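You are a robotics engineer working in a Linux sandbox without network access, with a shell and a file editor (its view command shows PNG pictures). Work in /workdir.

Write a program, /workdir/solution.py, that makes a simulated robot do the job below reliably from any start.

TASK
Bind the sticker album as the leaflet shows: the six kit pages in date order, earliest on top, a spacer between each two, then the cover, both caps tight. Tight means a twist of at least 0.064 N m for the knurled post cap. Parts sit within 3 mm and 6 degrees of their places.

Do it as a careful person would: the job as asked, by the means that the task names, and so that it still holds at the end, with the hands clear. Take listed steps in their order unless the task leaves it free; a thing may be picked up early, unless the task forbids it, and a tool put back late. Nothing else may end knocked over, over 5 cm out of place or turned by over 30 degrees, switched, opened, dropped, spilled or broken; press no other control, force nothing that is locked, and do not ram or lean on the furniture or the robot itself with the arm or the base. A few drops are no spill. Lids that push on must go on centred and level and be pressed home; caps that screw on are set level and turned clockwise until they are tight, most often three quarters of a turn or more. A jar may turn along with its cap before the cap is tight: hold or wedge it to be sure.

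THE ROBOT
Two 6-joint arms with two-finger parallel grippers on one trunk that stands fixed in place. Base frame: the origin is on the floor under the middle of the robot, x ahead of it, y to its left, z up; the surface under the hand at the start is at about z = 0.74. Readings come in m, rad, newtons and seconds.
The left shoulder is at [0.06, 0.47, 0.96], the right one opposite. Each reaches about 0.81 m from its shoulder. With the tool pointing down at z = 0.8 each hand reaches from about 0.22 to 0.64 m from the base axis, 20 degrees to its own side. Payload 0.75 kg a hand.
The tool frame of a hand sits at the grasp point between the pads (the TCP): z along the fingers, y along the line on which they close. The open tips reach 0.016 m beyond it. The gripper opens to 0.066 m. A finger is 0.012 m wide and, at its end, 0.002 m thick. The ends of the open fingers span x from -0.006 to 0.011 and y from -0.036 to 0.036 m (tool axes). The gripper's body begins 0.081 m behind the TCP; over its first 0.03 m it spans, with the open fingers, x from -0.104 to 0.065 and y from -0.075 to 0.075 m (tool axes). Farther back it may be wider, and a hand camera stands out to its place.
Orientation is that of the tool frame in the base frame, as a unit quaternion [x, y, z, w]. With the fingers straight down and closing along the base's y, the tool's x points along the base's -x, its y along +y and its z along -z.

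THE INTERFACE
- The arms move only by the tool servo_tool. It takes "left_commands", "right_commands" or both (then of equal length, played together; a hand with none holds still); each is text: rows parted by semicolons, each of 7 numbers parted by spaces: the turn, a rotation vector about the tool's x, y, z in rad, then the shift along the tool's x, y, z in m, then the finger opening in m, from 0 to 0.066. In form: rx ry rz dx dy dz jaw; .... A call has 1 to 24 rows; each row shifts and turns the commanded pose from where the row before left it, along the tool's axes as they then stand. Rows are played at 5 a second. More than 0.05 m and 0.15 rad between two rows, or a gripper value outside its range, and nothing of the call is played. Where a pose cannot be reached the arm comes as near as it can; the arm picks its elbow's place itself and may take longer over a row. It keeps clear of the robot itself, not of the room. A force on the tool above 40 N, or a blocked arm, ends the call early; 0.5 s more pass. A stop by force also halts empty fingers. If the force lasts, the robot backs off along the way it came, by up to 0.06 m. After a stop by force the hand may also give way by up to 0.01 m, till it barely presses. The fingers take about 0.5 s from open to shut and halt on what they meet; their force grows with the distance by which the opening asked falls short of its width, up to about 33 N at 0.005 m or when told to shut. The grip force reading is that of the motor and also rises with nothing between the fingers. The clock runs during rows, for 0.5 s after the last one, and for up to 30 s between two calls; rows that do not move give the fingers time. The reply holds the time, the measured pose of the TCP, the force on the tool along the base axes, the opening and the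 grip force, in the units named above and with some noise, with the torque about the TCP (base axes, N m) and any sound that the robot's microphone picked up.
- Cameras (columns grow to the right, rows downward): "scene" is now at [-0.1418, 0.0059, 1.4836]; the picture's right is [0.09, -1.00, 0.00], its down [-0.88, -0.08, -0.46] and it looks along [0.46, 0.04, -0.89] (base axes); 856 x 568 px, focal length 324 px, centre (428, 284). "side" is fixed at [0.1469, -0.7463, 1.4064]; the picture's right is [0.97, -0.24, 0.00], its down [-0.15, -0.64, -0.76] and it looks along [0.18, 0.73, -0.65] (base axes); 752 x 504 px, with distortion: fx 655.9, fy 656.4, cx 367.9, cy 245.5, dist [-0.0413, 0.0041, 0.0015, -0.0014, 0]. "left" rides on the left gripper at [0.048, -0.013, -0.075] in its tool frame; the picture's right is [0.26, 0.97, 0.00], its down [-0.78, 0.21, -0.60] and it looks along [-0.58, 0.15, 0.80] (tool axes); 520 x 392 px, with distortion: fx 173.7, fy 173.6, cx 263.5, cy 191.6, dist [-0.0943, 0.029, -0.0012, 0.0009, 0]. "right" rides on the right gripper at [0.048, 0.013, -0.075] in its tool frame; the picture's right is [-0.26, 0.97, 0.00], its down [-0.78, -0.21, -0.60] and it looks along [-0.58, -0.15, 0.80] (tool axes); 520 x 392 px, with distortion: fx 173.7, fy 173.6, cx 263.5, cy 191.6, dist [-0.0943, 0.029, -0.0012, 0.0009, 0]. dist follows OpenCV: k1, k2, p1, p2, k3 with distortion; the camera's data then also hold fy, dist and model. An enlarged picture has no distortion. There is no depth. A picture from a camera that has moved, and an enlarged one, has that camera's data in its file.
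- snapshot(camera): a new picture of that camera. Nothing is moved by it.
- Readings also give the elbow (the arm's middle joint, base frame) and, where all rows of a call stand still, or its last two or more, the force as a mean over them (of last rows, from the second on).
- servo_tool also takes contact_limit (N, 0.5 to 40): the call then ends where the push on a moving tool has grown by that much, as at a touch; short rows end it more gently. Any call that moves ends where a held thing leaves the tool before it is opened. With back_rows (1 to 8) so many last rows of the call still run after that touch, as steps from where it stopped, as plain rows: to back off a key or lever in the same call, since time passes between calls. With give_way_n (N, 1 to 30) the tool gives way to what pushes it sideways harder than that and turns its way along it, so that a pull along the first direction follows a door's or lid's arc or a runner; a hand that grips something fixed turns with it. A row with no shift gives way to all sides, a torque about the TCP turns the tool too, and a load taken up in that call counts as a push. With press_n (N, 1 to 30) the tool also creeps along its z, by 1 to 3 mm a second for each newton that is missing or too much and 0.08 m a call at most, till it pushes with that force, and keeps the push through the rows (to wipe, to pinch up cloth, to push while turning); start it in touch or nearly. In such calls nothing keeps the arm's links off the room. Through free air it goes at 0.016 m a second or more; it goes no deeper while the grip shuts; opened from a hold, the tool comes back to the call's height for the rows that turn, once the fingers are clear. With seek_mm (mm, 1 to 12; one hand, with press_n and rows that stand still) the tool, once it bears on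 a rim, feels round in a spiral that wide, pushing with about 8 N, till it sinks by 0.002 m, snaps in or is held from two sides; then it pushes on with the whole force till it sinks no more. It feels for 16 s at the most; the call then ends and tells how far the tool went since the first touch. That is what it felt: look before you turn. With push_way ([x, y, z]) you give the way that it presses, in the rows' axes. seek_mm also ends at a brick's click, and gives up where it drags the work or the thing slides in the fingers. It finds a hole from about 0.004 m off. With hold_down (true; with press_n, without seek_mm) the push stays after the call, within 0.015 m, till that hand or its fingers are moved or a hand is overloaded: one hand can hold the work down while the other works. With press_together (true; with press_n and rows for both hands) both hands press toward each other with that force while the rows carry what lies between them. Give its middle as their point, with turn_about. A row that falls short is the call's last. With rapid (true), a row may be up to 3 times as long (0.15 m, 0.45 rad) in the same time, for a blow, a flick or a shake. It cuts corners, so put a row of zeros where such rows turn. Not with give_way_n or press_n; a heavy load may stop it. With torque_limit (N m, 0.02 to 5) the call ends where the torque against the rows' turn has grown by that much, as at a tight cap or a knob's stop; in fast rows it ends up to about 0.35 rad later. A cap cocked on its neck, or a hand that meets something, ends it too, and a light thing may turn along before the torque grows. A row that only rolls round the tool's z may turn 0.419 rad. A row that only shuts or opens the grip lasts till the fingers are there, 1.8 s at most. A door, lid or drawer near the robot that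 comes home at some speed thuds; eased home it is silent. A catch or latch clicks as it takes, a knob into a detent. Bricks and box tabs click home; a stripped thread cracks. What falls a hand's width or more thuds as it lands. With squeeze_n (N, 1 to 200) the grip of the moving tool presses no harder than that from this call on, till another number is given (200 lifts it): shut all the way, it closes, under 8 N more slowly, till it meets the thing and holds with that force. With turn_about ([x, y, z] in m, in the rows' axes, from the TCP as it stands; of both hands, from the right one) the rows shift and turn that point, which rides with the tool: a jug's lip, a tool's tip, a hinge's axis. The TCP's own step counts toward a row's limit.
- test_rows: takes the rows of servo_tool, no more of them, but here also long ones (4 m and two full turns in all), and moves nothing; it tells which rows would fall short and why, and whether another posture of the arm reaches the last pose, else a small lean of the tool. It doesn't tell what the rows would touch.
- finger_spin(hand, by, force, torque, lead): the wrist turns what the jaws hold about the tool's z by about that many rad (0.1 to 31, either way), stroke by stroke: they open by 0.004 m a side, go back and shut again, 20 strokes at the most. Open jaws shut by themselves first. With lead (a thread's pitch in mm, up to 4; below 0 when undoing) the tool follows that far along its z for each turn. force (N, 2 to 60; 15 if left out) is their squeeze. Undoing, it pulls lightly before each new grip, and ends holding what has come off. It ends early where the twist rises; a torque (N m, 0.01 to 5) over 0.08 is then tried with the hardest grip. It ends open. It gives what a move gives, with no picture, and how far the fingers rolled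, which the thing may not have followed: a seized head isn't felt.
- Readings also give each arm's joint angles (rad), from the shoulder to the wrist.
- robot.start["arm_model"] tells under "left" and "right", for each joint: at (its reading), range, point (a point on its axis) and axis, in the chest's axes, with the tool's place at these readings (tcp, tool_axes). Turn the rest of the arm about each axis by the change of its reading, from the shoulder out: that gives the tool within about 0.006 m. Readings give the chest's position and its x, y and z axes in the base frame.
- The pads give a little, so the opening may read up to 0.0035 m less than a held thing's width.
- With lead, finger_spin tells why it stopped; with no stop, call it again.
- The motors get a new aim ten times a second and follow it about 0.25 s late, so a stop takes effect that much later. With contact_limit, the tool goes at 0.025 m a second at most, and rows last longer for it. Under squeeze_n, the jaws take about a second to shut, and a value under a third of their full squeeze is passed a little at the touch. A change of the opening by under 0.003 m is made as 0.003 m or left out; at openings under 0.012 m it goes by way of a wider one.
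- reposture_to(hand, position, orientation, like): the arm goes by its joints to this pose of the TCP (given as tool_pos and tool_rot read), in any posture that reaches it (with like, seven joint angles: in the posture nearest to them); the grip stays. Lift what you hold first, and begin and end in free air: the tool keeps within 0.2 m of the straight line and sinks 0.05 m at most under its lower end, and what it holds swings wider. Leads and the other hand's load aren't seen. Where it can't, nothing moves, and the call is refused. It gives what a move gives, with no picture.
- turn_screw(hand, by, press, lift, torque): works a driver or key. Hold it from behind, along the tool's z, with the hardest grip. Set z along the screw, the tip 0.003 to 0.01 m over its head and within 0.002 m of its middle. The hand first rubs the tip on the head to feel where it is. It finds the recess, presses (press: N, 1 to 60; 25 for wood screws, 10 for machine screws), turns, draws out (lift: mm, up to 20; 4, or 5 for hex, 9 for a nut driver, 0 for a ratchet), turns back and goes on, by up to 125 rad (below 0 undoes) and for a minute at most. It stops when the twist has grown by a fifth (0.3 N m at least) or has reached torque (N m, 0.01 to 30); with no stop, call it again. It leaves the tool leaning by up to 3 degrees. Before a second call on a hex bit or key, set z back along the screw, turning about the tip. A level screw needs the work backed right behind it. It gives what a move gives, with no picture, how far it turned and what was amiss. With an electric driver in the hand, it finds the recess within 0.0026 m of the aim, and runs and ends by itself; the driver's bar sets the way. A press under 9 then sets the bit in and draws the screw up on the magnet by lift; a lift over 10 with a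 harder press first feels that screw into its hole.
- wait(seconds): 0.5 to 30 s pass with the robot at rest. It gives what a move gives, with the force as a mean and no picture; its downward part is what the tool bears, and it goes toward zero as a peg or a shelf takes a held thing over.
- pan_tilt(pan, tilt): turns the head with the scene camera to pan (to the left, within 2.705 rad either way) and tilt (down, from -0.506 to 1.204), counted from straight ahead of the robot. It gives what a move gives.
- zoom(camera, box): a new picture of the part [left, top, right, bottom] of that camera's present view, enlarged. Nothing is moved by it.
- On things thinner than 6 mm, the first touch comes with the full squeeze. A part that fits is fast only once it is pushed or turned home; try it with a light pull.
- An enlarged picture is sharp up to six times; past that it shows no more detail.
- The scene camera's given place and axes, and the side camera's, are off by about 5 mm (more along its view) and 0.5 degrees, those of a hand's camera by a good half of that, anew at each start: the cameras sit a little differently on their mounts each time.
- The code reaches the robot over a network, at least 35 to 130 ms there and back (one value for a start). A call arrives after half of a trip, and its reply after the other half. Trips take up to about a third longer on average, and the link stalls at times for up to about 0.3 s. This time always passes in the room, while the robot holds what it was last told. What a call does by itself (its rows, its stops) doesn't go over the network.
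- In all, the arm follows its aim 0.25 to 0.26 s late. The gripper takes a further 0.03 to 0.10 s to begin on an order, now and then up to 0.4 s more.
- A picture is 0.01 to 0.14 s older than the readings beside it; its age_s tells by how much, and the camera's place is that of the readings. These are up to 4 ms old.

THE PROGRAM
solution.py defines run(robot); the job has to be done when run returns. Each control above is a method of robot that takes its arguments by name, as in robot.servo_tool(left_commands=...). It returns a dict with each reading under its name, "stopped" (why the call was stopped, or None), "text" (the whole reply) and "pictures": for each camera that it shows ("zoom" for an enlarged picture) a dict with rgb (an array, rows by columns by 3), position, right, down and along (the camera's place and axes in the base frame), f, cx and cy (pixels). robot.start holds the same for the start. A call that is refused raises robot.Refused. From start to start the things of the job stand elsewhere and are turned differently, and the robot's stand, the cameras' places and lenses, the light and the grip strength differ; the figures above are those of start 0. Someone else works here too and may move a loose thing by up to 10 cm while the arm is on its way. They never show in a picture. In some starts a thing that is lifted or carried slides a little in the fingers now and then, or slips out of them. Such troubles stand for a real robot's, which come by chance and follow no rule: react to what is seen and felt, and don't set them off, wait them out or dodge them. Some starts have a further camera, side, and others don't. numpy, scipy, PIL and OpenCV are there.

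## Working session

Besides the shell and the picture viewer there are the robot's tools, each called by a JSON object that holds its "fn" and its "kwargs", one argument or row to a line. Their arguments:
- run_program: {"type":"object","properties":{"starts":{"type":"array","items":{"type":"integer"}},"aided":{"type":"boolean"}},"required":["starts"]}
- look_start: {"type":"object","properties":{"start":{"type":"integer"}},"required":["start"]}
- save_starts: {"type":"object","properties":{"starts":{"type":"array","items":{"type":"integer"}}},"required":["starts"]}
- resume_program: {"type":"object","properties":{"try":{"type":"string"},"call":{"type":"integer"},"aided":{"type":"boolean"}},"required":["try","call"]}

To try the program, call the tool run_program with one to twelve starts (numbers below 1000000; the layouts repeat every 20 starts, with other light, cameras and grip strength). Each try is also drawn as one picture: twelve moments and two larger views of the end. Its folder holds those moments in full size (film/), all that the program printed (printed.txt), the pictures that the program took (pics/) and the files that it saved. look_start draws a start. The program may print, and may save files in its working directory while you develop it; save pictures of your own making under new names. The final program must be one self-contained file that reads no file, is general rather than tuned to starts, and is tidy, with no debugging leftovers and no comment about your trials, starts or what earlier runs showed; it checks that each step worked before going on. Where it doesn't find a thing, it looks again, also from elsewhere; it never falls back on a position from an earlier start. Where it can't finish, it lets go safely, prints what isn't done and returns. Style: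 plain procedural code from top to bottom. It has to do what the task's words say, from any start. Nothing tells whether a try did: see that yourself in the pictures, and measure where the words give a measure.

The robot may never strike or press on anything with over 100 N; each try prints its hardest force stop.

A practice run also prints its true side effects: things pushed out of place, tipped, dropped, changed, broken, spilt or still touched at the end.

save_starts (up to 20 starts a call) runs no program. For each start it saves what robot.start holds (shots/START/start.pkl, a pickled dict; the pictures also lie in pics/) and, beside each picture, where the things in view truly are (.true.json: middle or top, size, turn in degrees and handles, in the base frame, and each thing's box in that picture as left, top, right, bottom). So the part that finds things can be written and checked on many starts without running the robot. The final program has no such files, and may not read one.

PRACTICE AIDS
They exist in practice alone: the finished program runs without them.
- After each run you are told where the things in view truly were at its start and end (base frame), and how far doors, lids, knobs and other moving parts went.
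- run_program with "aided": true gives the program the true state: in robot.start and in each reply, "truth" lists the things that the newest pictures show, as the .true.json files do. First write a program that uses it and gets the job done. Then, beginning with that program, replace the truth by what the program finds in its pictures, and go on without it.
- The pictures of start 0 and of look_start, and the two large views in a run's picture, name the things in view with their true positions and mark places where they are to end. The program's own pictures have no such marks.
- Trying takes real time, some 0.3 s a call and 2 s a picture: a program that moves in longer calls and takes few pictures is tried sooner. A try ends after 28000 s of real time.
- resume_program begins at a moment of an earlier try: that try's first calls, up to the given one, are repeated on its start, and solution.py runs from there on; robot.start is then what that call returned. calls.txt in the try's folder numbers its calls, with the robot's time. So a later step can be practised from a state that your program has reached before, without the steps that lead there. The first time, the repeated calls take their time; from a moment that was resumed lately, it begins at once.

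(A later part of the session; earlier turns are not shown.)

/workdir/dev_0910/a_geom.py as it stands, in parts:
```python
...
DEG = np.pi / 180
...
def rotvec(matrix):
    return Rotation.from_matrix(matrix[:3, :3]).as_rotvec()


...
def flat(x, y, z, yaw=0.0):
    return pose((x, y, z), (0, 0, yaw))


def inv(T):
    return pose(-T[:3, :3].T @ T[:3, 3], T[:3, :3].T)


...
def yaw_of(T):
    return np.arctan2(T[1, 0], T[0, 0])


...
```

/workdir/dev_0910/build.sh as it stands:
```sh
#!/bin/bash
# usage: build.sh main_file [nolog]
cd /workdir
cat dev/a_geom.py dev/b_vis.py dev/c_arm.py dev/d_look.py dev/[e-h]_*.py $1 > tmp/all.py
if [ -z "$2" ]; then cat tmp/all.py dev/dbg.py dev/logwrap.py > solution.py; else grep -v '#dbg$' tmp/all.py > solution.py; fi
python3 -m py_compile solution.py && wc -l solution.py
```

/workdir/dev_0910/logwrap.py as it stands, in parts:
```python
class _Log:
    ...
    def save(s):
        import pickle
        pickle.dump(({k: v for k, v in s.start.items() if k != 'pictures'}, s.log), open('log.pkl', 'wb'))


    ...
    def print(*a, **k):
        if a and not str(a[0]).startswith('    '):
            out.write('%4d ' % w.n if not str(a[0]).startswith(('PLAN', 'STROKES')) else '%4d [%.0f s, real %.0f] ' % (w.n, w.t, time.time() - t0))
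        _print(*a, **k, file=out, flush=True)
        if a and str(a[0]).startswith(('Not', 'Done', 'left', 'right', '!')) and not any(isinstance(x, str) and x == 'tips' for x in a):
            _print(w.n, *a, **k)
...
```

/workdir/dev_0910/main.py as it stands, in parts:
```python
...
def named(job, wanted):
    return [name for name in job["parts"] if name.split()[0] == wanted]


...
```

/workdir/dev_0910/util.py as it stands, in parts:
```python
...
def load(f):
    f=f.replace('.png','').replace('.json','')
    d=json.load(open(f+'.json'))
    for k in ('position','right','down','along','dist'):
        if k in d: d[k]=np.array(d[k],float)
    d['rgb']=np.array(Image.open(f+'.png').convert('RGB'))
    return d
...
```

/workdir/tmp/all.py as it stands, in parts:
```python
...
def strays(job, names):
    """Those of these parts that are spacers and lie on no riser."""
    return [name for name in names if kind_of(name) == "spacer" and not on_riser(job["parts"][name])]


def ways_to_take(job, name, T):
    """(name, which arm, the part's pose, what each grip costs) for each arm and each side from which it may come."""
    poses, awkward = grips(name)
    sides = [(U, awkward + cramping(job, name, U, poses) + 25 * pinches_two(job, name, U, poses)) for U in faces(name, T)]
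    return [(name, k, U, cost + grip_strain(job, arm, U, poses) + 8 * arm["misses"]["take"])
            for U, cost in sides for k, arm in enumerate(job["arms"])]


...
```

{"fn": "run_program", "kwargs": {
  "starts": [3213,3207,3201,3206,3209,3203,3204,3205,3208,3210],
  "aided": true
}}

```text
start 3213: the program ran to its end; ended at 294 s after 176 calls; force stops 0; side effects: none; picture: runs/049_start3213/film.png
truly, at the start (base frame, m): green winter kit page middle [0.441, 0.2, 0.759], turned -90.0 degrees; spacer strip middle [0.29, 0.28, 0.758], turned -90.0 degrees; purple moon kit page middle [0.441, -0.24, 0.759], turned -90.0 degrees; spacer strip middle [0.29, 0.19, 0.758], turned -90.0 degrees; orange pumpkin kit page middle [0.441, 0.024, 0.759], turned -90.0 degrees; spacer strip middle [0.29, 0.1, 0.758], turned -90.0 degrees; brown acorn kit page middle [0.441, 0.288, 0.759], turned -90.0 degrees; spacer strip middle [0.29, -0.23, 0.758], turned -90.0 degrees; blue school kit page middle [0.441, -0.328, 0.759], turned -90.0 degrees; spacer strip middle [0.29, -0.32, 0.758], turned -90.0 degrees; red apple kit page middle [0.441, 0.112, 0.759], turned -90.0 degrees; album front cover middle [0.447, -0.152, 0.757], turned -90.0 degrees; knurled post cap middle [0.282, -0.012, 0.756], turned 10.0 degrees; knurled post cap middle [0.285, -0.099, 0.756], turned 90.0 degrees; album back cover middle [0.44, -0.064, 0.769], turned -90.0 degrees; album board middle [0.39, -0.02, 0.748], turned -90.0 degrees
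truly, at the end (base frame, m): green winter kit page middle [0.441, 0.2, 0.759], turned -90.0 degrees; spacer strip middle [0.29, 0.28, 0.758], turned -90.0 degrees; purple moon kit page middle [0.44, -0.241, 0.759], turned -91.0 degrees; spacer strip middle [0.29, 0.19, 0.758], turned -90.0 degrees; orange pumpkin kit page middle [0.441, 0.024, 0.759], turned -90.0 degrees; spacer strip middle [0.29, 0.1, 0.758], turned -90.0 degrees; brown acorn kit page middle [0.441, 0.288, 0.759], turned -90.0 degrees; spacer strip middle [0.519, -0.064, 0.753], turned -90.0 degrees; blue school kit page middle [0.441, -0.328, 0.759], turned -90.0 degrees; spacer strip middle [0.349, -0.238, 0.757], turned -92.0 degrees; red apple kit page middle [0.441, 0.112, 0.759], turned -90.0 degrees; album front cover middle [0.447, -0.152, 0.757], turned -90.0 degrees; knurled post cap middle [0.282, -0.012, 0.756], turned 10.0 degrees; knurled post cap middle [0.285, -0.099, 0.756], turned 90.0 degrees
0 ! mode spacer
35 ! dropping spacer 2 0.44
89 ! recovered spacer
107 ! dropping spacer 1 0.39
176 ! FAILED the spacer could not be put on the posts

start 3207: the program ran to its end; ended at 211 s after 149 calls; force stops 0; side effects: none; picture: runs/049_start3207/film.png
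truly, at the start (base frame, m): green winter kit page middle [0.441, 0.2, 0.759], turned -90.0 degrees; spacer strip middle [0.29, 0.28, 0.758], turned -90.0 degrees; purple moon kit page middle [0.441, -0.24, 0.759], turned -90.0 degrees; spacer strip middle [0.29, 0.19, 0.758], turned -90.0 degrees; orange pumpkin kit page middle [0.441, 0.024, 0.759], turned -90.0 degrees; spacer strip middle [0.29, 0.1, 0.758], turned -90.0 degrees; brown acorn kit page middle [0.441, 0.288, 0.759], turned -90.0 degrees; spacer strip middle [0.29, -0.23, 0.758], turned -90.0 degrees; blue school kit page middle [0.441, -0.328, 0.759], turned -90.0 degrees; spacer strip middle [0.29, -0.32, 0.758], turned -90.0 degrees; red apple kit page middle [0.441, 0.112, 0.759], turned -90.0 degrees; album front cover middle [0.447, -0.152, 0.757], turned -90.0 degrees; knurled post cap middle [0.285, -0.029, 0.756], turned 90.0 degrees; knurled post cap middle [0.284, -0.089, 0.756], turned 75.0 degrees; album back cover middle [0.44, -0.064, 0.769], turned -90.0 degrees; album board middle [0.39, -0.02, 0.748], turned -90.0 degrees
truly, at the end (base frame, m): green winter kit page middle [0.441, 0.2, 0.759], turned -90.0 degrees; spacer strip middle [0.29, 0.28, 0.758], turned -90.0 degrees; purple moon kit page middle [0.441, -0.24, 0.759], turned -90.0 degrees; spacer strip middle [0.29, 0.19, 0.758], turned -90.0 degrees; orange pumpkin kit page middle [0.441, 0.024, 0.759], turned -90.0 degrees; spacer strip middle [0.29, 0.1, 0.758], turned -90.0 degrees; brown acorn kit page middle [0.441, 0.288, 0.759], turned -90.0 degrees; spacer strip middle [0.519, -0.064, 0.753], turned -89.0 degrees; blue school kit page middle [0.441, -0.328, 0.759], turned -90.0 degrees; spacer strip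 middle [0.519, -0.063, 0.756], turned -89.0 degrees; red apple kit page middle [0.441, 0.112, 0.759], turned -90.0 degrees; album front cover middle [0.447, -0.152, 0.757], turned -90.0 degrees; knurled post cap middle [0.285, -0.029, 0.756], turned 90.0 degrees; knurled post cap middle [0.284, -0.089, 0.756], turned 75.0 degrees
0 ! mode spacer
30 ! dropping spacer 1 0.39
79 ! recovered spacer
97 ! dropping spacer 1 0.30
149 ! recovered spacer

start 3201: the program ran to its end; ended at 294 s after 189 calls; force stops 0; side effects: none; picture: runs/049_start3201/film.png
truly, at the start (base frame, m): green winter kit page middle [0.441, 0.15, 0.759], turned -90.0 degrees; spacer strip middle [0.29, 0.23, 0.758], turned -90.0 degrees; purple moon kit page middle [0.441, -0.29, 0.759], turned -90.0 degrees; spacer strip middle [0.29, 0.14, 0.758], turned -90.0 degrees; orange pumpkin kit page middle [0.441, -0.026, 0.759], turned -90.0 degrees; spacer strip middle [0.29, 0.05, 0.758], turned -90.0 degrees; brown acorn kit page middle [0.441, 0.238, 0.759], turned -90.0 degrees; spacer strip middle [0.29, -0.28, 0.758], turned -90.0 degrees; blue school kit page middle [0.441, -0.378, 0.759], turned -90.0 degrees; spacer strip middle [0.29, -0.37, 0.758], turned -90.0 degrees; red apple kit page middle [0.441, 0.062, 0.759], turned -90.0 degrees; album front cover middle [0.447, -0.202, 0.757], turned -90.0 degrees; knurled post cap middle [0.285, -0.079, 0.756], turned 90.0 degrees; knurled post cap middle [0.285, -0.149, 0.756], turned 90.0 degrees; album back cover middle [0.44, -0.114, 0.769], turned -90.0 degrees; album board middle [0.39, -0.07, 0.748], turned -90.0 degrees
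truly, at the end (base frame, m): green winter kit page middle [0.441, 0.15, 0.759], turned -90.0 degrees; spacer strip middle [0.29, 0.23, 0.758], turned -90.0 degrees; purple moon kit page middle [0.441, -0.29, 0.759], turned -90.0 degrees; spacer strip middle [0.29, 0.14, 0.758], turned -90.0 degrees; orange pumpkin kit page middle [0.432, -0.023, 0.759], turned -90.0 degrees; spacer strip middle [0.518, -0.114, 0.753], turned -90.0 degrees; brown acorn kit page middle [0.441, 0.238, 0.759], turned -90.0 degrees; spacer strip middle [0.519, -0.114, 0.756], turned -90.0 degrees; blue school kit page middle [0.441, -0.378, 0.759], turned -90.0 degrees; spacer strip middle [0.29, -0.37, 0.758], turned -90.0 degrees; red apple kit page middle [0.441, 0.062, 0.759], turned -90.0 degrees; album front cover middle [0.447, -0.202, 0.757], turned -90.0 degrees; knurled post cap middle [0.285, -0.079, 0.756], turned 90.0 degrees; knurled post cap middle [0.285, -0.149, 0.756], turned 90.0 degrees
0 ! mode spacer
35 ! dropping spacer 2 0.54
120 ! recovered spacer
138 ! dropping spacer 1 0.36
189 ! recovered spacer

start 3206: the program ran to its end; ended at 208 s after 153 calls; force stops 0; side effects: none; picture: runs/049_start3206/film.png
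truly, at the start (base frame, m): green winter kit page middle [0.441, 0.15, 0.759], turned -90.0 degrees; spacer strip middle [0.29, 0.23, 0.758], turned -90.0 degrees; purple moon kit page middle [0.441, -0.29, 0.759], turned -90.0 degrees; spacer strip middle [0.29, 0.14, 0.758], turned -90.0 degrees; orange pumpkin kit page middle [0.441, -0.026, 0.759], turned -90.0 degrees; spacer strip middle [0.29, 0.05, 0.758], turned -90.0 degrees; brown acorn kit page middle [0.441, 0.238, 0.759], turned -90.0 degrees; spacer strip middle [0.29, -0.28, 0.758], turned -90.0 degrees; blue school kit page middle [0.441, -0.378, 0.759], turned -90.0 degrees; spacer strip middle [0.29, -0.37, 0.758], turned -90.0 degrees; red apple kit page middle [0.441, 0.062, 0.759], turned -90.0 degrees; album front cover middle [0.447, -0.202, 0.757], turned -90.0 degrees; knurled post cap middle [0.285, -0.079, 0.756], turned 90.0 degrees; knurled post cap middle [0.285, -0.149, 0.756], turned 90.0 degrees; album back cover middle [0.44, -0.114, 0.769], turned -90.0 degrees; album board middle [0.39, -0.07, 0.748], turned -90.0 degrees
truly, at the end (base frame, m): green winter kit page middle [0.441, 0.15, 0.759], turned -90.0 degrees; spacer strip middle [0.29, 0.23, 0.758], turned -90.0 degrees; purple moon kit page middle [0.441, -0.29, 0.759], turned -90.0 degrees; spacer strip middle [0.29, 0.14, 0.758], turned -90.0 degrees; orange pumpkin kit page middle [0.441, -0.03, 0.759], turned -88.0 degrees; spacer strip middle [0.519, -0.114, 0.753], turned -90.0 degrees; brown acorn kit page middle [0.441, 0.238, 0.759], turned -90.0 degrees; spacer strip middle [0.519, -0.114, 0.756], turned -91.0 degrees; blue school kit page middle [0.441, -0.378, 0.759], turned -90.0 degrees; spacer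 strip middle [0.29, -0.37, 0.758], turned -90.0 degrees; red apple kit page middle [0.441, 0.062, 0.759], turned -90.0 degrees; album front cover middle [0.447, -0.203, 0.757], turned -89.0 degrees; knurled post cap middle [0.285, -0.079, 0.756], turned 90.0 degrees; knurled post cap middle [0.285, -0.149, 0.756], turned 90.0 degrees
0 ! mode spacer
30 ! dropping spacer 3 0.51
86 ! recovered spacer
104 ! dropping spacer 2 0.55
153 ! recovered spacer

start 3209: the program ran to its end; ended at 256 s after 178 calls; force stops 0; side effects: none; picture: runs/049_start3209/film.png
truly, at the start (base frame, m): green winter kit page middle [0.441, 0.15, 0.759], turned -90.0 degrees; spacer strip middle [0.29, 0.23, 0.758], turned -90.0 degrees; purple moon kit page middle [0.441, -0.29, 0.759], turned -90.0 degrees; spacer strip middle [0.29, 0.14, 0.758], turned -90.0 degrees; orange pumpkin kit page middle [0.441, -0.026, 0.759], turned -90.0 degrees; spacer strip middle [0.29, 0.05, 0.758], turned -90.0 degrees; brown acorn kit page middle [0.441, 0.238, 0.759], turned -90.0 degrees; spacer strip middle [0.29, -0.28, 0.758], turned -90.0 degrees; blue school kit page middle [0.441, -0.378, 0.759], turned -90.0 degrees; spacer strip middle [0.29, -0.37, 0.758], turned -90.0 degrees; red apple kit page middle [0.441, 0.062, 0.759], turned -90.0 degrees; album front cover middle [0.447, -0.202, 0.757], turned -90.0 degrees; knurled post cap middle [0.285, -0.079, 0.756], turned 90.0 degrees; knurled post cap middle [0.275, -0.134, 0.756], turned 108.0 degrees; album board middle [0.39, -0.07, 0.748], turned -90.0 degrees; album back cover middle [0.44, -0.114, 0.769], turned -90.0 degrees
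truly, at the end (base frame, m): green winter kit page middle [0.441, 0.15, 0.759], turned -90.0 degrees; spacer strip middle [0.29, 0.23, 0.758], turned -90.0 degrees; purple moon kit page middle [0.441, -0.29, 0.759], turned -90.0 degrees; spacer strip middle [0.29, 0.14, 0.758], turned -90.0 degrees; orange pumpkin kit page middle [0.442, -0.023, 0.759], turned -91.0 degrees; spacer strip middle [0.519, -0.114, 0.756], turned -90.0 degrees; brown acorn kit page middle [0.441, 0.238, 0.759], turned -90.0 degrees; spacer strip middle [0.519, -0.114, 0.753], turned -91.0 degrees; blue school kit page middle [0.441, -0.378, 0.759], turned -90.0 degrees; spacer strip middle [0.29, -0.37, 0.758], turned -90.0 degrees; red apple kit page middle [0.441, 0.062, 0.759], turned -90.0 degrees; album front cover middle [0.447, -0.202, 0.757], turned -90.0 degrees; knurled post cap middle [0.285, -0.079, 0.756], turned 90.0 degrees; knurled post cap middle [0.275, -0.134, 0.756], turned 107.0 degrees
0 ! mode spacer
30 ! dropping spacer 3 0.45
111 ! recovered spacer
124 ! dropping spacer 1 0.54
178 ! recovered spacer

start 3203: the program ran to its end; ended at 237 s after 158 calls; force stops 0; side effects: none; picture: runs/049_start3203/film.png
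truly, at the start (base frame, m): green winter kit page middle [0.441, 0.3, 0.759], turned -90.0 degrees; spacer strip middle [0.29, 0.38, 0.758], turned -90.0 degrees; purple moon kit page middle [0.441, -0.14, 0.759], turned -90.0 degrees; spacer strip middle [0.29, 0.29, 0.758], turned -90.0 degrees; orange pumpkin kit page middle [0.441, 0.124, 0.759], turned -90.0 degrees; spacer strip middle [0.29, 0.2, 0.758], turned -90.0 degrees; brown acorn kit page middle [0.441, 0.388, 0.759], turned -90.0 degrees; spacer strip middle [0.29, -0.13, 0.758], turned -90.0 degrees; blue school kit page middle [0.441, -0.228, 0.759], turned -90.0 degrees; spacer strip middle [0.29, -0.22, 0.758], turned -90.0 degrees; red apple kit page middle [0.441, 0.212, 0.759], turned -90.0 degrees; album front cover middle [0.447, -0.052, 0.757], turned -90.0 degrees; knurled post cap middle [0.285, 0.071, 0.756], turned 90.0 degrees; knurled post cap middle [0.285, 0.001, 0.756], turned 90.0 degrees; album back cover middle [0.44, 0.036, 0.769], turned -90.0 degrees; album board middle [0.39, 0.08, 0.748], turned -90.0 degrees
truly, at the end (base frame, m): green winter kit page middle [0.441, 0.3, 0.759], turned -90.0 degrees; spacer strip middle [0.29, 0.38, 0.758], turned -90.0 degrees; purple moon kit page middle [0.441, -0.14, 0.759], turned -90.0 degrees; spacer strip middle [0.518, 0.036, 0.756], turned -90.0 degrees; orange pumpkin kit page middle [0.441, 0.124, 0.759], turned -90.0 degrees; spacer strip middle [0.519, 0.036, 0.753], turned -90.0 degrees; brown acorn kit page middle [0.441, 0.388, 0.759], turned -90.0 degrees; spacer strip middle [0.29, -0.13, 0.758], turned -90.0 degrees; blue school kit page middle [0.441, -0.228, 0.759], turned -90.0 degrees; spacer strip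 middle [0.29, -0.22, 0.758], turned -90.0 degrees; red apple kit page middle [0.441, 0.212, 0.759], turned -90.0 degrees; album front cover middle [0.447, -0.052, 0.757], turned -90.0 degrees; knurled post cap middle [0.285, 0.071, 0.756], turned 90.0 degrees; knurled post cap middle [0.285, 0.001, 0.756], turned 90.0 degrees
0 ! mode spacer
36 ! dropping spacer 1 0.36
85 ! recovered spacer
103 ! dropping spacer 2 0.10
158 ! recovered spacer

start 3204: the program ran to its end; ended at 325 s after 197 calls; force stops 0; side effects: none; picture: runs/049_start3204/film.png
truly, at the start (base frame, m): green winter kit page middle [0.441, 0.2, 0.759], turned -90.0 degrees; spacer strip middle [0.29, 0.28, 0.758], turned -90.0 degrees; purple moon kit page middle [0.441, -0.24, 0.759], turned -90.0 degrees; spacer strip middle [0.29, 0.19, 0.758], turned -90.0 degrees; orange pumpkin kit page middle [0.441, 0.024, 0.759], turned -90.0 degrees; spacer strip middle [0.29, 0.1, 0.758], turned -90.0 degrees; brown acorn kit page middle [0.441, 0.288, 0.759], turned -90.0 degrees; spacer strip middle [0.29, -0.23, 0.758], turned -90.0 degrees; blue school kit page middle [0.441, -0.328, 0.759], turned -90.0 degrees; spacer strip middle [0.29, -0.32, 0.758], turned -90.0 degrees; red apple kit page middle [0.441, 0.112, 0.759], turned -90.0 degrees; album front cover middle [0.447, -0.152, 0.757], turned -90.0 degrees; knurled post cap middle [0.285, -0.029, 0.756], turned 90.0 degrees; knurled post cap middle [0.285, -0.099, 0.756], turned 90.0 degrees; album board middle [0.39, -0.02, 0.748], turned -90.0 degrees; album back cover middle [0.44, -0.064, 0.769], turned -90.0 degrees
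truly, at the end (base frame, m): green winter kit page middle [0.441, 0.2, 0.759], turned -90.0 degrees; spacer strip middle [0.29, 0.28, 0.758], turned -90.0 degrees; purple moon kit page middle [0.441, -0.24, 0.759], turned -90.0 degrees; spacer strip middle [0.29, 0.19, 0.758], turned -90.0 degrees; orange pumpkin kit page middle [0.441, 0.024, 0.759], turned -90.0 degrees; spacer strip middle [0.351, 0.047, 0.755], turned -91.0 degrees; brown acorn kit page middle [0.441, 0.288, 0.759], turned -90.0 degrees; spacer strip middle [0.519, -0.064, 0.753], turned -90.0 degrees; blue school kit page middle [0.441, -0.328, 0.759], turned -90.0 degrees; spacer strip middle [0.29, -0.32, 0.758], turned -90.0 degrees; red apple kit page middle [0.441, 0.112, 0.759], turned -90.0 degrees; album front cover middle [0.447, -0.152, 0.757], turned -90.0 degrees; knurled post cap middle [0.285, -0.029, 0.756], turned 90.0 degrees; knurled post cap middle [0.285, -0.099, 0.756], turned 90.0 degrees
0 ! mode spacer
35 ! dropping spacer 4 0.11
102 ! recovered spacer
116 ! dropping spacer 0 0.42
197 ! FAILED the spacer could not be put on the posts

start 3205: the program ran to its end; ended at 241 s after 162 calls; force stops 0; side effects: none; picture: runs/049_start3205/film.png
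truly, at the start (base frame, m): green winter kit page middle [0.441, 0.2, 0.759], turned -90.0 degrees; spacer strip middle [0.29, 0.28, 0.758], turned -90.0 degrees; purple moon kit page middle [0.441, -0.24, 0.759], turned -90.0 degrees; spacer strip middle [0.29, 0.19, 0.758], turned -90.0 degrees; orange pumpkin kit page middle [0.441, 0.024, 0.759], turned -90.0 degrees; spacer strip middle [0.29, 0.1, 0.758], turned -90.0 degrees; brown acorn kit page middle [0.441, 0.288, 0.759], turned -90.0 degrees; spacer strip middle [0.29, -0.23, 0.758], turned -90.0 degrees; blue school kit page middle [0.441, -0.328, 0.759], turned -90.0 degrees; spacer strip middle [0.29, -0.32, 0.758], turned -90.0 degrees; red apple kit page middle [0.441, 0.112, 0.759], turned -90.0 degrees; album front cover middle [0.447, -0.152, 0.757], turned -90.0 degrees; knurled post cap middle [0.285, -0.029, 0.756], turned 90.0 degrees; knurled post cap middle [0.284, -0.107, 0.756], turned -166.0 degrees; album board middle [0.39, -0.02, 0.748], turned -90.0 degrees; album back cover middle [0.44, -0.064, 0.769], turned -90.0 degrees
truly, at the end (base frame, m): green winter kit page middle [0.441, 0.2, 0.759], turned -90.0 degrees; spacer strip middle [0.29, 0.28, 0.758], turned -90.0 degrees; purple moon kit page middle [0.441, -0.24, 0.759], turned -90.0 degrees; spacer strip middle [0.29, 0.19, 0.758], turned -90.0 degrees; orange pumpkin kit page middle [0.441, 0.024, 0.759], turned -90.0 degrees; spacer strip middle [0.29, 0.1, 0.758], turned -90.0 degrees; brown acorn kit page middle [0.441, 0.288, 0.759], turned -90.0 degrees; spacer strip middle [0.519, -0.063, 0.753], turned -90.0 degrees; blue school kit page middle [0.441, -0.328, 0.759], turned -90.0 degrees; spacer strip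 middle [0.519, -0.063, 0.756], turned -90.0 degrees; red apple kit page middle [0.441, 0.112, 0.759], turned -90.0 degrees; album front cover middle [0.447, -0.15, 0.757], turned -90.0 degrees; knurled post cap middle [0.285, -0.029, 0.756], turned 90.0 degrees; knurled post cap middle [0.284, -0.107, 0.756], turned -166.0 degrees
0 ! mode spacer
30 ! dropping spacer 1 0.63
92 ! recovered spacer
110 ! dropping spacer 1 0.28
162 ! recovered spacer

start 3208: the program ran to its end; ended at 359 s after 239 calls; force stops 0; side effects: none; picture: runs/049_start3208/film.png
truly, at the start (base frame, m): green winter kit page middle [0.491, 0.2, 0.759], turned -90.0 degrees; spacer strip middle [0.34, 0.28, 0.758], turned -90.0 degrees; purple moon kit page middle [0.491, -0.24, 0.759], turned -90.0 degrees; spacer strip middle [0.34, 0.19, 0.758], turned -90.0 degrees; orange pumpkin kit page middle [0.491, 0.024, 0.759], turned -90.0 degrees; spacer strip middle [0.34, 0.1, 0.758], turned -90.0 degrees; brown acorn kit page middle [0.491, 0.288, 0.759], turned -90.0 degrees; spacer strip middle [0.34, -0.23, 0.758], turned -90.0 degrees; blue school kit page middle [0.491, -0.328, 0.759], turned -90.0 degrees; spacer strip middle [0.34, -0.32, 0.758], turned -90.0 degrees; red apple kit page middle [0.491, 0.112, 0.759], turned -90.0 degrees; album front cover middle [0.497, -0.152, 0.757], turned -90.0 degrees; knurled post cap middle [0.335, -0.029, 0.756], turned 90.0 degrees; knurled post cap middle [0.335, -0.099, 0.756], turned 90.0 degrees; album board middle [0.44, -0.02, 0.748], turned -90.0 degrees; album back cover middle [0.49, -0.064, 0.769], turned -90.0 degrees
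truly, at the end (base frame, m): green winter kit page middle [0.491, 0.2, 0.759], turned -90.0 degrees; spacer strip middle [0.34, 0.28, 0.758], turned -90.0 degrees; purple moon kit page middle [0.491, -0.24, 0.759], turned -90.0 degrees; spacer strip middle [0.34, 0.19, 0.758], turned -90.0 degrees; orange pumpkin kit page middle [0.491, 0.024, 0.759], turned -90.0 degrees; spacer strip middle [0.568, -0.064, 0.753], turned -90.0 degrees; brown acorn kit page middle [0.491, 0.288, 0.759], turned -90.0 degrees; spacer strip middle [0.568, -0.064, 0.756], turned -90.0 degrees; blue school kit page middle [0.491, -0.328, 0.759], turned -90.0 degrees; spacer strip middle [0.34, -0.32, 0.758], turned -90.0 degrees; red apple kit page middle [0.491, 0.112, 0.759], turned -90.0 degrees; album front cover middle [0.5, -0.152, 0.757], turned -90.0 degrees; knurled post cap middle [0.335, -0.029, 0.756], turned 90.0 degrees; knurled post cap middle [0.335, -0.099, 0.756], turned 90.0 degrees
0 ! mode spacer
30 ! dropping spacer 0 0.39
125 ! recovered spacer
143 ! dropping spacer 3 0.62
239 ! recovered spacer

start 3210: the program ran to its end; ended at 212 s after 113 calls; force stops 0; side effects: none; picture: runs/049_start3210/film.png
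truly, at the start (base frame, m): green winter kit page middle [0.491, 0.15, 0.759], turned -90.0 degrees; spacer strip middle [0.34, 0.23, 0.758], turned -90.0 degrees; purple moon kit page middle [0.491, -0.29, 0.759], turned -90.0 degrees; spacer strip middle [0.34, 0.14, 0.758], turned -90.0 degrees; orange pumpkin kit page middle [0.491, -0.026, 0.759], turned -90.0 degrees; spacer strip middle [0.34, 0.05, 0.758], turned -90.0 degrees; brown acorn kit page middle [0.491, 0.238, 0.759], turned -90.0 degrees; spacer strip middle [0.34, -0.28, 0.758], turned -90.0 degrees; blue school kit page middle [0.491, -0.378, 0.759], turned -90.0 degrees; spacer strip middle [0.34, -0.37, 0.758], turned -90.0 degrees; red apple kit page middle [0.491, 0.062, 0.759], turned -90.0 degrees; album front cover middle [0.497, -0.202, 0.757], turned -90.0 degrees; knurled post cap middle [0.353, -0.085, 0.756], turned -48.0 degrees; knurled post cap middle [0.335, -0.149, 0.756], turned 90.0 degrees; album back cover middle [0.49, -0.114, 0.769], turned -90.0 degrees; album board middle [0.44, -0.07, 0.748], turned -90.0 degrees
truly, at the end (base frame, m): green winter kit page middle [0.491, 0.15, 0.759], turned -90.0 degrees; spacer strip middle [0.34, 0.23, 0.758], turned -90.0 degrees; purple moon kit page middle [0.491, -0.29, 0.759], turned -90.0 degrees; spacer strip middle [0.34, 0.14, 0.758], turned -90.0 degrees; orange pumpkin kit page middle [0.491, -0.026, 0.759], turned -90.0 degrees; spacer strip middle [0.569, -0.113, 0.753], turned -90.0 degrees; brown acorn kit page middle [0.491, 0.238, 0.759], turned -90.0 degrees; spacer strip middle [0.406, -0.23, 0.756], turned -91.0 degrees; blue school kit page middle [0.491, -0.378, 0.759], turned -90.0 degrees; spacer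 strip middle [0.34, -0.37, 0.758], turned -90.0 degrees; red apple kit page middle [0.491, 0.062, 0.759], turned -90.0 degrees; album front cover middle [0.497, -0.202, 0.757], turned -90.0 degrees; knurled post cap middle [0.353, -0.085, 0.756], turned -48.0 degrees; knurled post cap middle [0.335, -0.149, 0.756], turned 90.0 degrees
0 ! mode spacer
30 ! dropping spacer 1 0.53
82 ! recovered spacer
95 ! dropping spacer 3 0.48
113 ! FAILED the spacer could not be put on the posts
```

```bash
cd /workdir; grep "^MODES" solution.py; grep -n "key = " solution.py runs/047_start3207/solution.py; for s in 3213 3204 3210; do echo == $s; tac runs/049_start$s/debug.txt | sed '/dropping/q' | tac | grep -v "look\|cap score" | cut -c1-200 | grep -v "parts "; done
```

```text
MODES, SEED, LIMIT = {172368446: 'page', 171210590: 'page', 157465517: 'page', 201048398: 'page', 143041481: 'page', 197043585: 'cap', 184408462: 'cap', 143743089: 'cap', 153426966: 'cap', 197567135: 'cap'}, 0, 420
solution.py:1815:    key = int(robot.start["pictures"]["scene"]["rgb"].sum())
runs/047_start3207/solution.py:1801:    key = int(robot.start["pictures"]["scene"]["rgb"].sum())
== 3213
 107 ! dropping spacer 1 0.39
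 113 SEATED spacer 0.87 [ 0.  -0.3 -2.7 -0.1  0.1  0.2]
 120 INSPECT spacer 3 0.89 [ -37.6 -221.3    7.9] [-14.7  -2.4  -6.3]
 120 [176 s, real 427] PLAN crosswise spacer 3 right cost 25.9 x -8 pitch 6 (array([-0.1 , -0.21,  0.01]), 90)
 127   lying crosswise spacer 3 1.00 [ 0.3  0.3 -0.1  0.1  0.9 -0.2] 0.0
 127   side 0.0
 127   over [-1.4 -1.1 12.  -0.5 -0.6 -0. ]
 128   sunk [-0.2  1.3  0.5  0.  -0.1  0.3] extra 0.0 [-2.8 -1.6  1.9]
 129   width 0.0
 137 INSPECT spacer 3 0.93 [ -41.6 -219.7    7. ] [-14.6  -1.2  -1.9]
 137 [214 s, real 512] PLAN crosswise spacer 3 right cost 63.8 x 0 pitch 9 (array([-0.1 , -0.21,  0.01]), 90)
 144   lying crosswise spacer 3 1.00 [ 1.2  1.   0.6  0.2  0.7 -0.2] 0.0
 144   side 0.0
 144   over [-1.5 -1.1 14.8 -0.2 -0.9  0.4]
 151 INSPECT spacer 3 0.93 [ -40.8 -218.9    7.3] [-14.3  -1.4  -1.9]
 151 [245 s, real 563] PLAN crosswise spacer 3 right cost 70.3 x 0 pitch 9 (array([-0.1 , -0.21,  0.01]), 90)
 158   lying crosswise spacer 3 1.00 [ 0.4  0.3  0.3 -0.1  0.8 -0.2] 0.0
 158   side 0.0
 158   over [-0.9 -0.4 15.1 -0.3 -0.6  0.3]
 165 INSPECT spacer 3 0.95 [ -40.7 -218.8    7.4] [-14.3  -1.4  -1.9]
 165 [275 s, real 611] PLAN crosswise spacer 3 right cost 76.7 x 0 pitch 9 (array([-0.1 , -0.21,  0.01]), 90)
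 172   lying crosswise spacer 3 1.00 [ 0.4  0.2  0.2 -0.1  0.8 -0.2] 0.0
 172   side 0.0
 172   over [-1.2  0.2 13.9  0.  -0.9  0.2]
END sim 293 real 640 176 ! FAILED the spacer could not be put on the posts
== 3204
 116 ! dropping spacer 0 0.42
 122 SEATED spacer 0.90 [ 0.   0.4 -3.1 -0.1 -0.4 -0.1]
 129 INSPECT spacer 3 0.82 [-39.3  67.4   5.3] [-10.3  -1.3  -1.3]
 129 [193 s, real 436] PLAN crosswise spacer 3 left cost 60.3 x 0 pitch 9 (array([-0.09,  0.06,  0.  ]), -10)
 136   lying crosswise spacer 3 1.00 [ 0.5 -0.4  0.   0.1  0.6 -0. ] 0.0
 136   side 0.0
 136   over [-2.2  0.  16.1  0.1 -0.6 -0.3]
 141   lying crosswise spacer 3 1.00 [ 0.   0.   0.   0.1  0.2 -0. ] 0.0
 141   side 0.0
 141   over [-1.2 -0.3 13.  -0.  -0.2 -0.1]
 148 INSPECT spacer 3 0.96 [-39.2  66.3   5.8] [-10.5  -1.3  -1.4]
 148 [233 s, real 522] PLAN crosswise spacer 3 right cost 60.5 x 0 pitch 15 (array([-0.1 , -0.21,  0.01]), 90)
 155   lying crosswise spacer 3 1.00 [ 0.4  0.   0.  -0.1  0.8 -0.2] 0.0
 155   side 0.0
 155   over [-0.6 -0.2 15.  -0.2 -0.5  0.3]
 162 INSPECT spacer 3 0.89 [-39.1  67.    5.4] [-10.3  -1.2  -1.4]
 162 [265 s, real 578] PLAN crosswise spacer 3 left cost 66.7 x 0 pitch 9 (array([-0.09,  0.06,  0.  ]), -10)
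 169   lying crosswise spacer 3 1.00 [ 0.3 -0.  -0.   0.2  0.5  0. ] 0.0
 169   side 0.0
 169   over [-0.4 -1.6 19.1 -0.4 -0.7 -0. ]
 176 INSPECT spacer 3 0.96 [-39.3  66.3   5.2] [-10.4  -1.4  -1.3]
 176 [298 s, real 631] PLAN crosswise spacer 3 right cost 67.1 x 0 pitch 15 (array([-0.1 , -0.21,  0.01]), 90)
 183   lying crosswise spacer 3 1.00 [ 0.5  0.   0.6 -0.3  0.9 -0.3] 0.0
 183   side 0.0
 183   over [ 2.2  3.3 21.5  0.8 -1.4  0.4]
 188   lying crosswise spacer 3 1.00 [ 0.  -0.  -0.1  0.1  0.1 -0. ] 0.0
 188   side 0.0
 188   over [-0.7 -2.1  9.8 -0.9  0.4  0.1]
 193   lying crosswise spacer 3 1.00 [ 0.  -0.   0.1 -0.   0.1 -0. ] 0.0
 193   side 0.0
 193   over [ 1.  -0.3 13.6 -0.1 -0.4  0.2]
END sim 325 real 673 197 ! FAILED the spacer could not be put on the posts
== 3210
  95 ! dropping spacer 3 0.48
 101 SEATED spacer 0.90 [ 0.   0.8 -3.1 -0.  -0.4 -0. ]
 105 [148 s, real 345] PLAN crosswise spacer 3 right cost 79.2 x 0 pitch 15 (array([-0.1 ,  0.12,  0.01]), 90)
 105 Trying again: the right arm does not reach there
 107 [148 s, real 397] PLAN crosswise spacer 3 right cost 95.2 x 0 pitch 15 (array([-0.1 ,  0.12,  0.01]), 90)
 107 Trying again: the right arm does not reach there
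 109 [148 s, real 453] PLAN crosswise spacer 3 right cost 111.2 x 0 pitch 15 (array([-0.1 ,  0.12,  0.01]), 90)
 109 Trying again: the right arm does not reach there
 111 [148 s, real 509] PLAN crosswise spacer 3 right cost 127.2 x 0 pitch 15 (array([-0.1 ,  0.12,  0.01]), 90)
 111 Trying again: the right arm does not reach there
END sim 148 real 540 113 ! FAILED the spacer could not be put on the posts
```

```bash
cd /workdir && sed -n 20,100p dev/a_geom.py | grep -n "PAGES" -A8 | head -30; sed -n 66,106p dev/b_vis.py; sed -n 172,215p dev/d_look.py; cat > tmp/ct.py <<'P'
import sys,glob; sys.path.insert(0,'dev'); args=sys.argv[1:]; sys.argv=['x']
from plan_test import *
np.set_printoptions(precision=1,suppress=True,linewidth=200)
for s in (3213,3204,3210):
    job=pickle.load(open('runs/049_start%d/job.pkl'%s,'rb'))
    for a in job['arms']: a['misses']={'take':0,'thread':0}
    name=strays(job,named(job,'spacer'))[0]
    for T in [job['parts'][name]]+[x[4] for x in job.get('shots',[])[-1:]]*(s!=3210):
        L=inv(job['board'])@T; print(s,name,L[:3,3]*1000,rotvec(L)/DEG)
        for nm,U in ((name,T),('crosswise '+name,T@flat(0,0,0,np.pi/2))):
            print('   ',nm,[(k,round(yaw_of(V)/DEG),round(c.min(),1)) for _,k,V,c in ways_to_take(job,nm,U)])
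P
dev/build.sh dev/main.py; python3 tmp/ct.py; python3 - <<'P'
from PIL import Image
import glob
ims=[]
for s in (3213,3204,3210):
    f=sorted(glob.glob('/workdir/runs/049_start%d/pics/*zoom*.png'%s))
    print(s,len(f),f[-6:])
P
```

```text
    "cap": cap_edges(),
    "board": np.vstack([grid_edges()] + [moved_edges(flat(*JIG_ON_MAT, 0), box_edges(stop, 2.5, WOOD_EDGE, 0.5, 12.0))
                                         for stop in STOPS]),
}
OUTLINE = {"page": (-167, 11, -28, 28, 4), "cover": (-155, 11, -29, 29, 3), "spacer": (-10, 10, -28, 28, 3),
           "crosswise": (-28, 28, -10, 10, 3), "back": (-169, 11, -29, 29, 3), "cap": (-8, 8, -8, 8, 14),
           "post": (-3, 3, -3, 3, 40), "block": (-6.5, 6.5, -18, 18, 8)}


def kind_of(name):
    return "page" if name in PAGES else name.split()[0]


def inside(box, x, y, margin=0.0):
    return (x > box[0] - margin) & (x < box[1] + margin) & (y > box[2] - margin) & (y < box[3] + margin)


def paint(name, x, y):
    """Colour of a part's top at places x, y (mm, its own frame); NaN where the part isn't."""
    kind = kind_of(name)
    colour = np.full(x.shape + (3,), np.nan, np.float32)
    if kind == "page":
        tab = PAGES[name][2] / MM
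        colour[inside((-154, 11, -28, 28), x, y) | inside((-167, -153, tab - 4.5, tab + 4.5), x, y)] = PAGES[name][1]
        for panel in PANELS:
            colour[inside(panel, x, y)] = WHITE
    elif kind == "cover":
        colour[inside(OUTLINE[kind], x, y)] = BLACK
        colour[inside(COVER_LABEL, x, y)] = WHITE
        for cx, cy, outer, inner in FLOWERS:
            radius = np.hypot(x - cx, y - cy)
            colour[(radius < outer) & (radius > inner)] = YELLOW
    elif kind == "spacer":
        colour[inside(OUTLINE[kind], x, y)] = WHITE
        colour[np.hypot(x, abs(y) - HOLE_Y / MM) < 3] = BLACK
    elif kind == "back":
        colour[inside(OUTLINE[kind], x, y)] = BLACK
        for stop in STOPS:
            colour[inside(stop, x, y)] = WOOD
    return colour

def levelled(job, views, camera, name, T):
    """Put a part that lies level onto its riser or onto the mat: a far camera sees depth badly, a small part's worst."""
    middle = centre_of(name, T)
    slack, near = (2, 0.006) if name == "spacer" else (1, 0.012)
    at_riser = not job["risers"] or any(np.linalg.norm(centre_of(*riser)[:2] - middle[:2]) < near for riser in job["risers"])
    z = MAT_Z + RISER * at_riser
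    if tilt_of(T) > 2 * DEG * slack or abs(middle[2] - z) > 0.0055 * slack:
        return T
    ray = middle - camera[:3, 3]
    guess = flat(*(T[:3, 3] + ray * (z - middle[2]) / ray[2])[:2], z, yaw_of(T))
    return fit_flat_part(views, camera, kind_of(name), guess, [0.004, 0.004, 1e-5, 1e-4, 1e-4, 0.05], (0.002, 0.001))[0]


def propped(job):
    """Poses of a page that has come to lie on the posts' tips, with its tail on the album."""
    album = max([T[2, 3] - MAT_Z + 0.004 for T in job["bound"].values()], default=0.003)
    return [job["back"] @ pose((0, y, POST_TOP), (0, (POST_TOP - album) / (x - 0.16), 0)) @ flat(x, 0, 0)
            for x in np.arange(-0.006, 0.03, 0.007) for y in np.arange(-0.021, 0.022, 0.007)]


def find_flat_parts(job, views, camera):
    """Poses of the pages, the cover and the spacers that lie about, by kind."""
    size = 0.002
    image = top_view(views, camera, raised(job["board"], 0.010), SURVEY_BOX, size)
    found = {"page": [], "cover": [], "spacer": []}
    for name, count in (("red", 20), ("cover", 3), ("spacer", 12)):
        kind = kind_of(name)
        guesses = [(score, raised(job["board"] @ place, RISER - 0.001)) for score, place in matches(image, name, size, count)
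                   if score > 0.45 and centre_of(name, place)[0] < LEAFLET_X - 0.015]
        if kind == "page":
            guesses += [(score, turned_round(kind, T)) for score, T in guesses] + [(0.45, T) for T in propped(job)]
        tries = []
        for score, guess in guesses:
            T, fitted, share = fit_flat_part(views, camera, kind, guess, [0.004, 0.004, 0.004, 0.02, 0.02, 0.05])
            tries.append((fitted.mean() + 0.2 * score, T, fitted, share > 0.5 + 0.05 * (kind == "spacer")))
            for slant in (-20 * DEG, 20 * DEG) * bool(kind == "spacer" and share < 0.7):
                T, fitted, share = fit_flat_part(views, camera, kind, guess @ pose(turn=(0, slant, 0)), [0.004] * 3 + [0.15, 0.2, 0.08])
                tries.append((fitted.mean() + 0.2 * score - 0.1, T, fitted, share > 0.76))
        for _, T, fitted, good in sorted(tries, key=lambda t: -t[0]):
            taken = covered(apply(T, EDGES[kind][:, :3]), 0.003, [(name, U) for U in found[kind]])
            if good and (fitted & ~taken).mean() > 0.35:
                found[kind].append(T)
    return {kind: [levelled(job, views, camera, kind, T) for T in poses if not on_posts(job, camera, kind, T)]
            for kind, poses in found.items()}
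1833 solution.py
3213 spacer 3 [ -44.9 -215.9   13.4] [-3.6  0.7  4.5]
    spacer 3 [(0, 4, np.float64(inf)), (1, 4, np.float64(31.5)), (0, -176, np.float64(inf)), (1, -176, np.float64(inf))]
    crosswise spacer 3 [(0, -86, np.float64(inf)), (1, -86, np.float64(1.4)), (0, 94, np.float64(inf)), (1, 94, np.float64(0.3))]
3213 spacer 3 [ -40.7 -218.8    7.4] [-14.3  -1.4  -1.9]
    spacer 3 [(0, -2, np.float64(inf)), (1, -2, np.float64(76.2)), (0, 178, np.float64(inf)), (1, 178, np.float64(inf))]
    crosswise spacer 3 [(0, 88, np.float64(inf)), (1, 88, np.float64(40.3)), (0, -92, np.float64(inf)), (1, -92, np.float64(41.7))]
3204 spacer 3 [-35.5  67.7   0. ] [-0.  -0.   5.4]
    spacer 3 [(0, 5, np.float64(40.3)), (1, 5, np.float64(40.6)), (0, -175, np.float64(inf)), (1, -175, np.float64(inf))]
    crosswise spacer 3 [(0, -85, np.float64(40.1)), (1, -85, np.float64(68.1)), (0, 95, np.float64(41.7)), (1, 95, np.float64(40.2))]
3204 spacer 3 [-39.3  66.3   5.2] [-10.4  -1.4  -1.3]
    spacer 3 [(0, -1, np.float64(76.2)), (1, -1, np.float64(79.8)), (0, 179, np.float64(inf)), (1, 179, np.float64(inf))]
    crosswise spacer 3 [(0, 88, np.float64(41.7)), (1, 88, np.float64(40.8)), (0, -92, np.float64(40.3)), (1, -92, np.float64(inf))]
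3210 spacer 3 [ -36.9 -158.8   10.6] [-52.   -1.1 171.8]
    spacer 3 [(0, -1, np.float64(inf)), (1, -1, np.float64(inf)), (0, 179, np.float64(inf)), (1, 179, np.float64(inf))]
    crosswise spacer 3 [(0, 90, np.float64(inf)), (1, 90, np.float64(inf)), (0, -90, np.float64(inf)), (1, -90, np.float64(63.0))]
3213 45 ['/workdir/runs/049_start3213/pics/189_zoom.png', '/workdir/runs/049_start3213/pics/190_zoom.png', '/workdir/runs/049_start3213/pics/194_zoom.png', '/workdir/runs/049_start3213/pics/201_zoom.png', '/workdir/runs/049_start3213/pics/205_zoom.png', '/workdir/runs/049_start3213/pics/206_zoom.png']
3204 45 ['/workdir/runs/049_start3204/pics/206_zoom.png', '/workdir/runs/049_start3204/pics/213_zoom.png', '/workdir/runs/049_start3204/pics/219_zoom.png', '/workdir/runs/049_start3204/pics/224_zoom.png', '/workdir/runs/049_start3204/pics/227_zoom.png', '/workdir/runs/049_start3204/pics/228_zoom.png']
3210 34 ['/workdir/runs/049_start3210/pics/128_zoom.png', '/workdir/runs/049_start3210/pics/130_zoom.png', '/workdir/runs/049_start3210/pics/131_zoom.png', '/workdir/runs/049_start3210/pics/133_zoom.png', '/workdir/runs/049_start3210/pics/134_zoom.png', '/workdir/runs/049_start3210/pics/136_zoom.png']
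```

```bash
cd /workdir && grep -n "^PAGES" -A8 dev/a_geom.py; python3 - <<'P'
from PIL import Image
fs=['runs/049_start3213/pics/190_zoom.png','runs/049_start3213/pics/194_zoom.png','runs/049_start3204/pics/206_zoom.png','runs/049_start3204/pics/219_zoom.png','runs/049_start3210/pics/134_zoom.png','runs/049_start3210/pics/136_zoom.png']
W=Image.new('RGB',(1800,900))
for i,f in enumerate(fs):
    im=Image.open(f).convert('RGB'); im.thumbnail((600,450)); W.paste(im,(600*(i%3),450*(i//3)))
W.save('tmp/a.png')
P
```

```text
18:PAGES = {
19-    "red": ((8, 29), (190, 55, 52), 23.3 * MM),
20-    "blue": ((9, 5), (50, 92, 185), 14.0 * MM),
21-    "brown": ((9, 26), (115, 75, 45), 4.6 * MM),
22-    "orange": ((10, 17), (230, 128, 42), -4.6 * MM),
23-    "purple": ((10, 24), (122, 72, 165), -14.0 * MM),
24-    "green": ((12, 5), (72, 150, 70), -23.3 * MM),
25-}
26-WHITE, BLACK, MAT, WOOD, YELLOW = (230, 226, 220), (60, 58, 60), (68, 86, 114), (195, 165, 115), (235, 190, 50)
```

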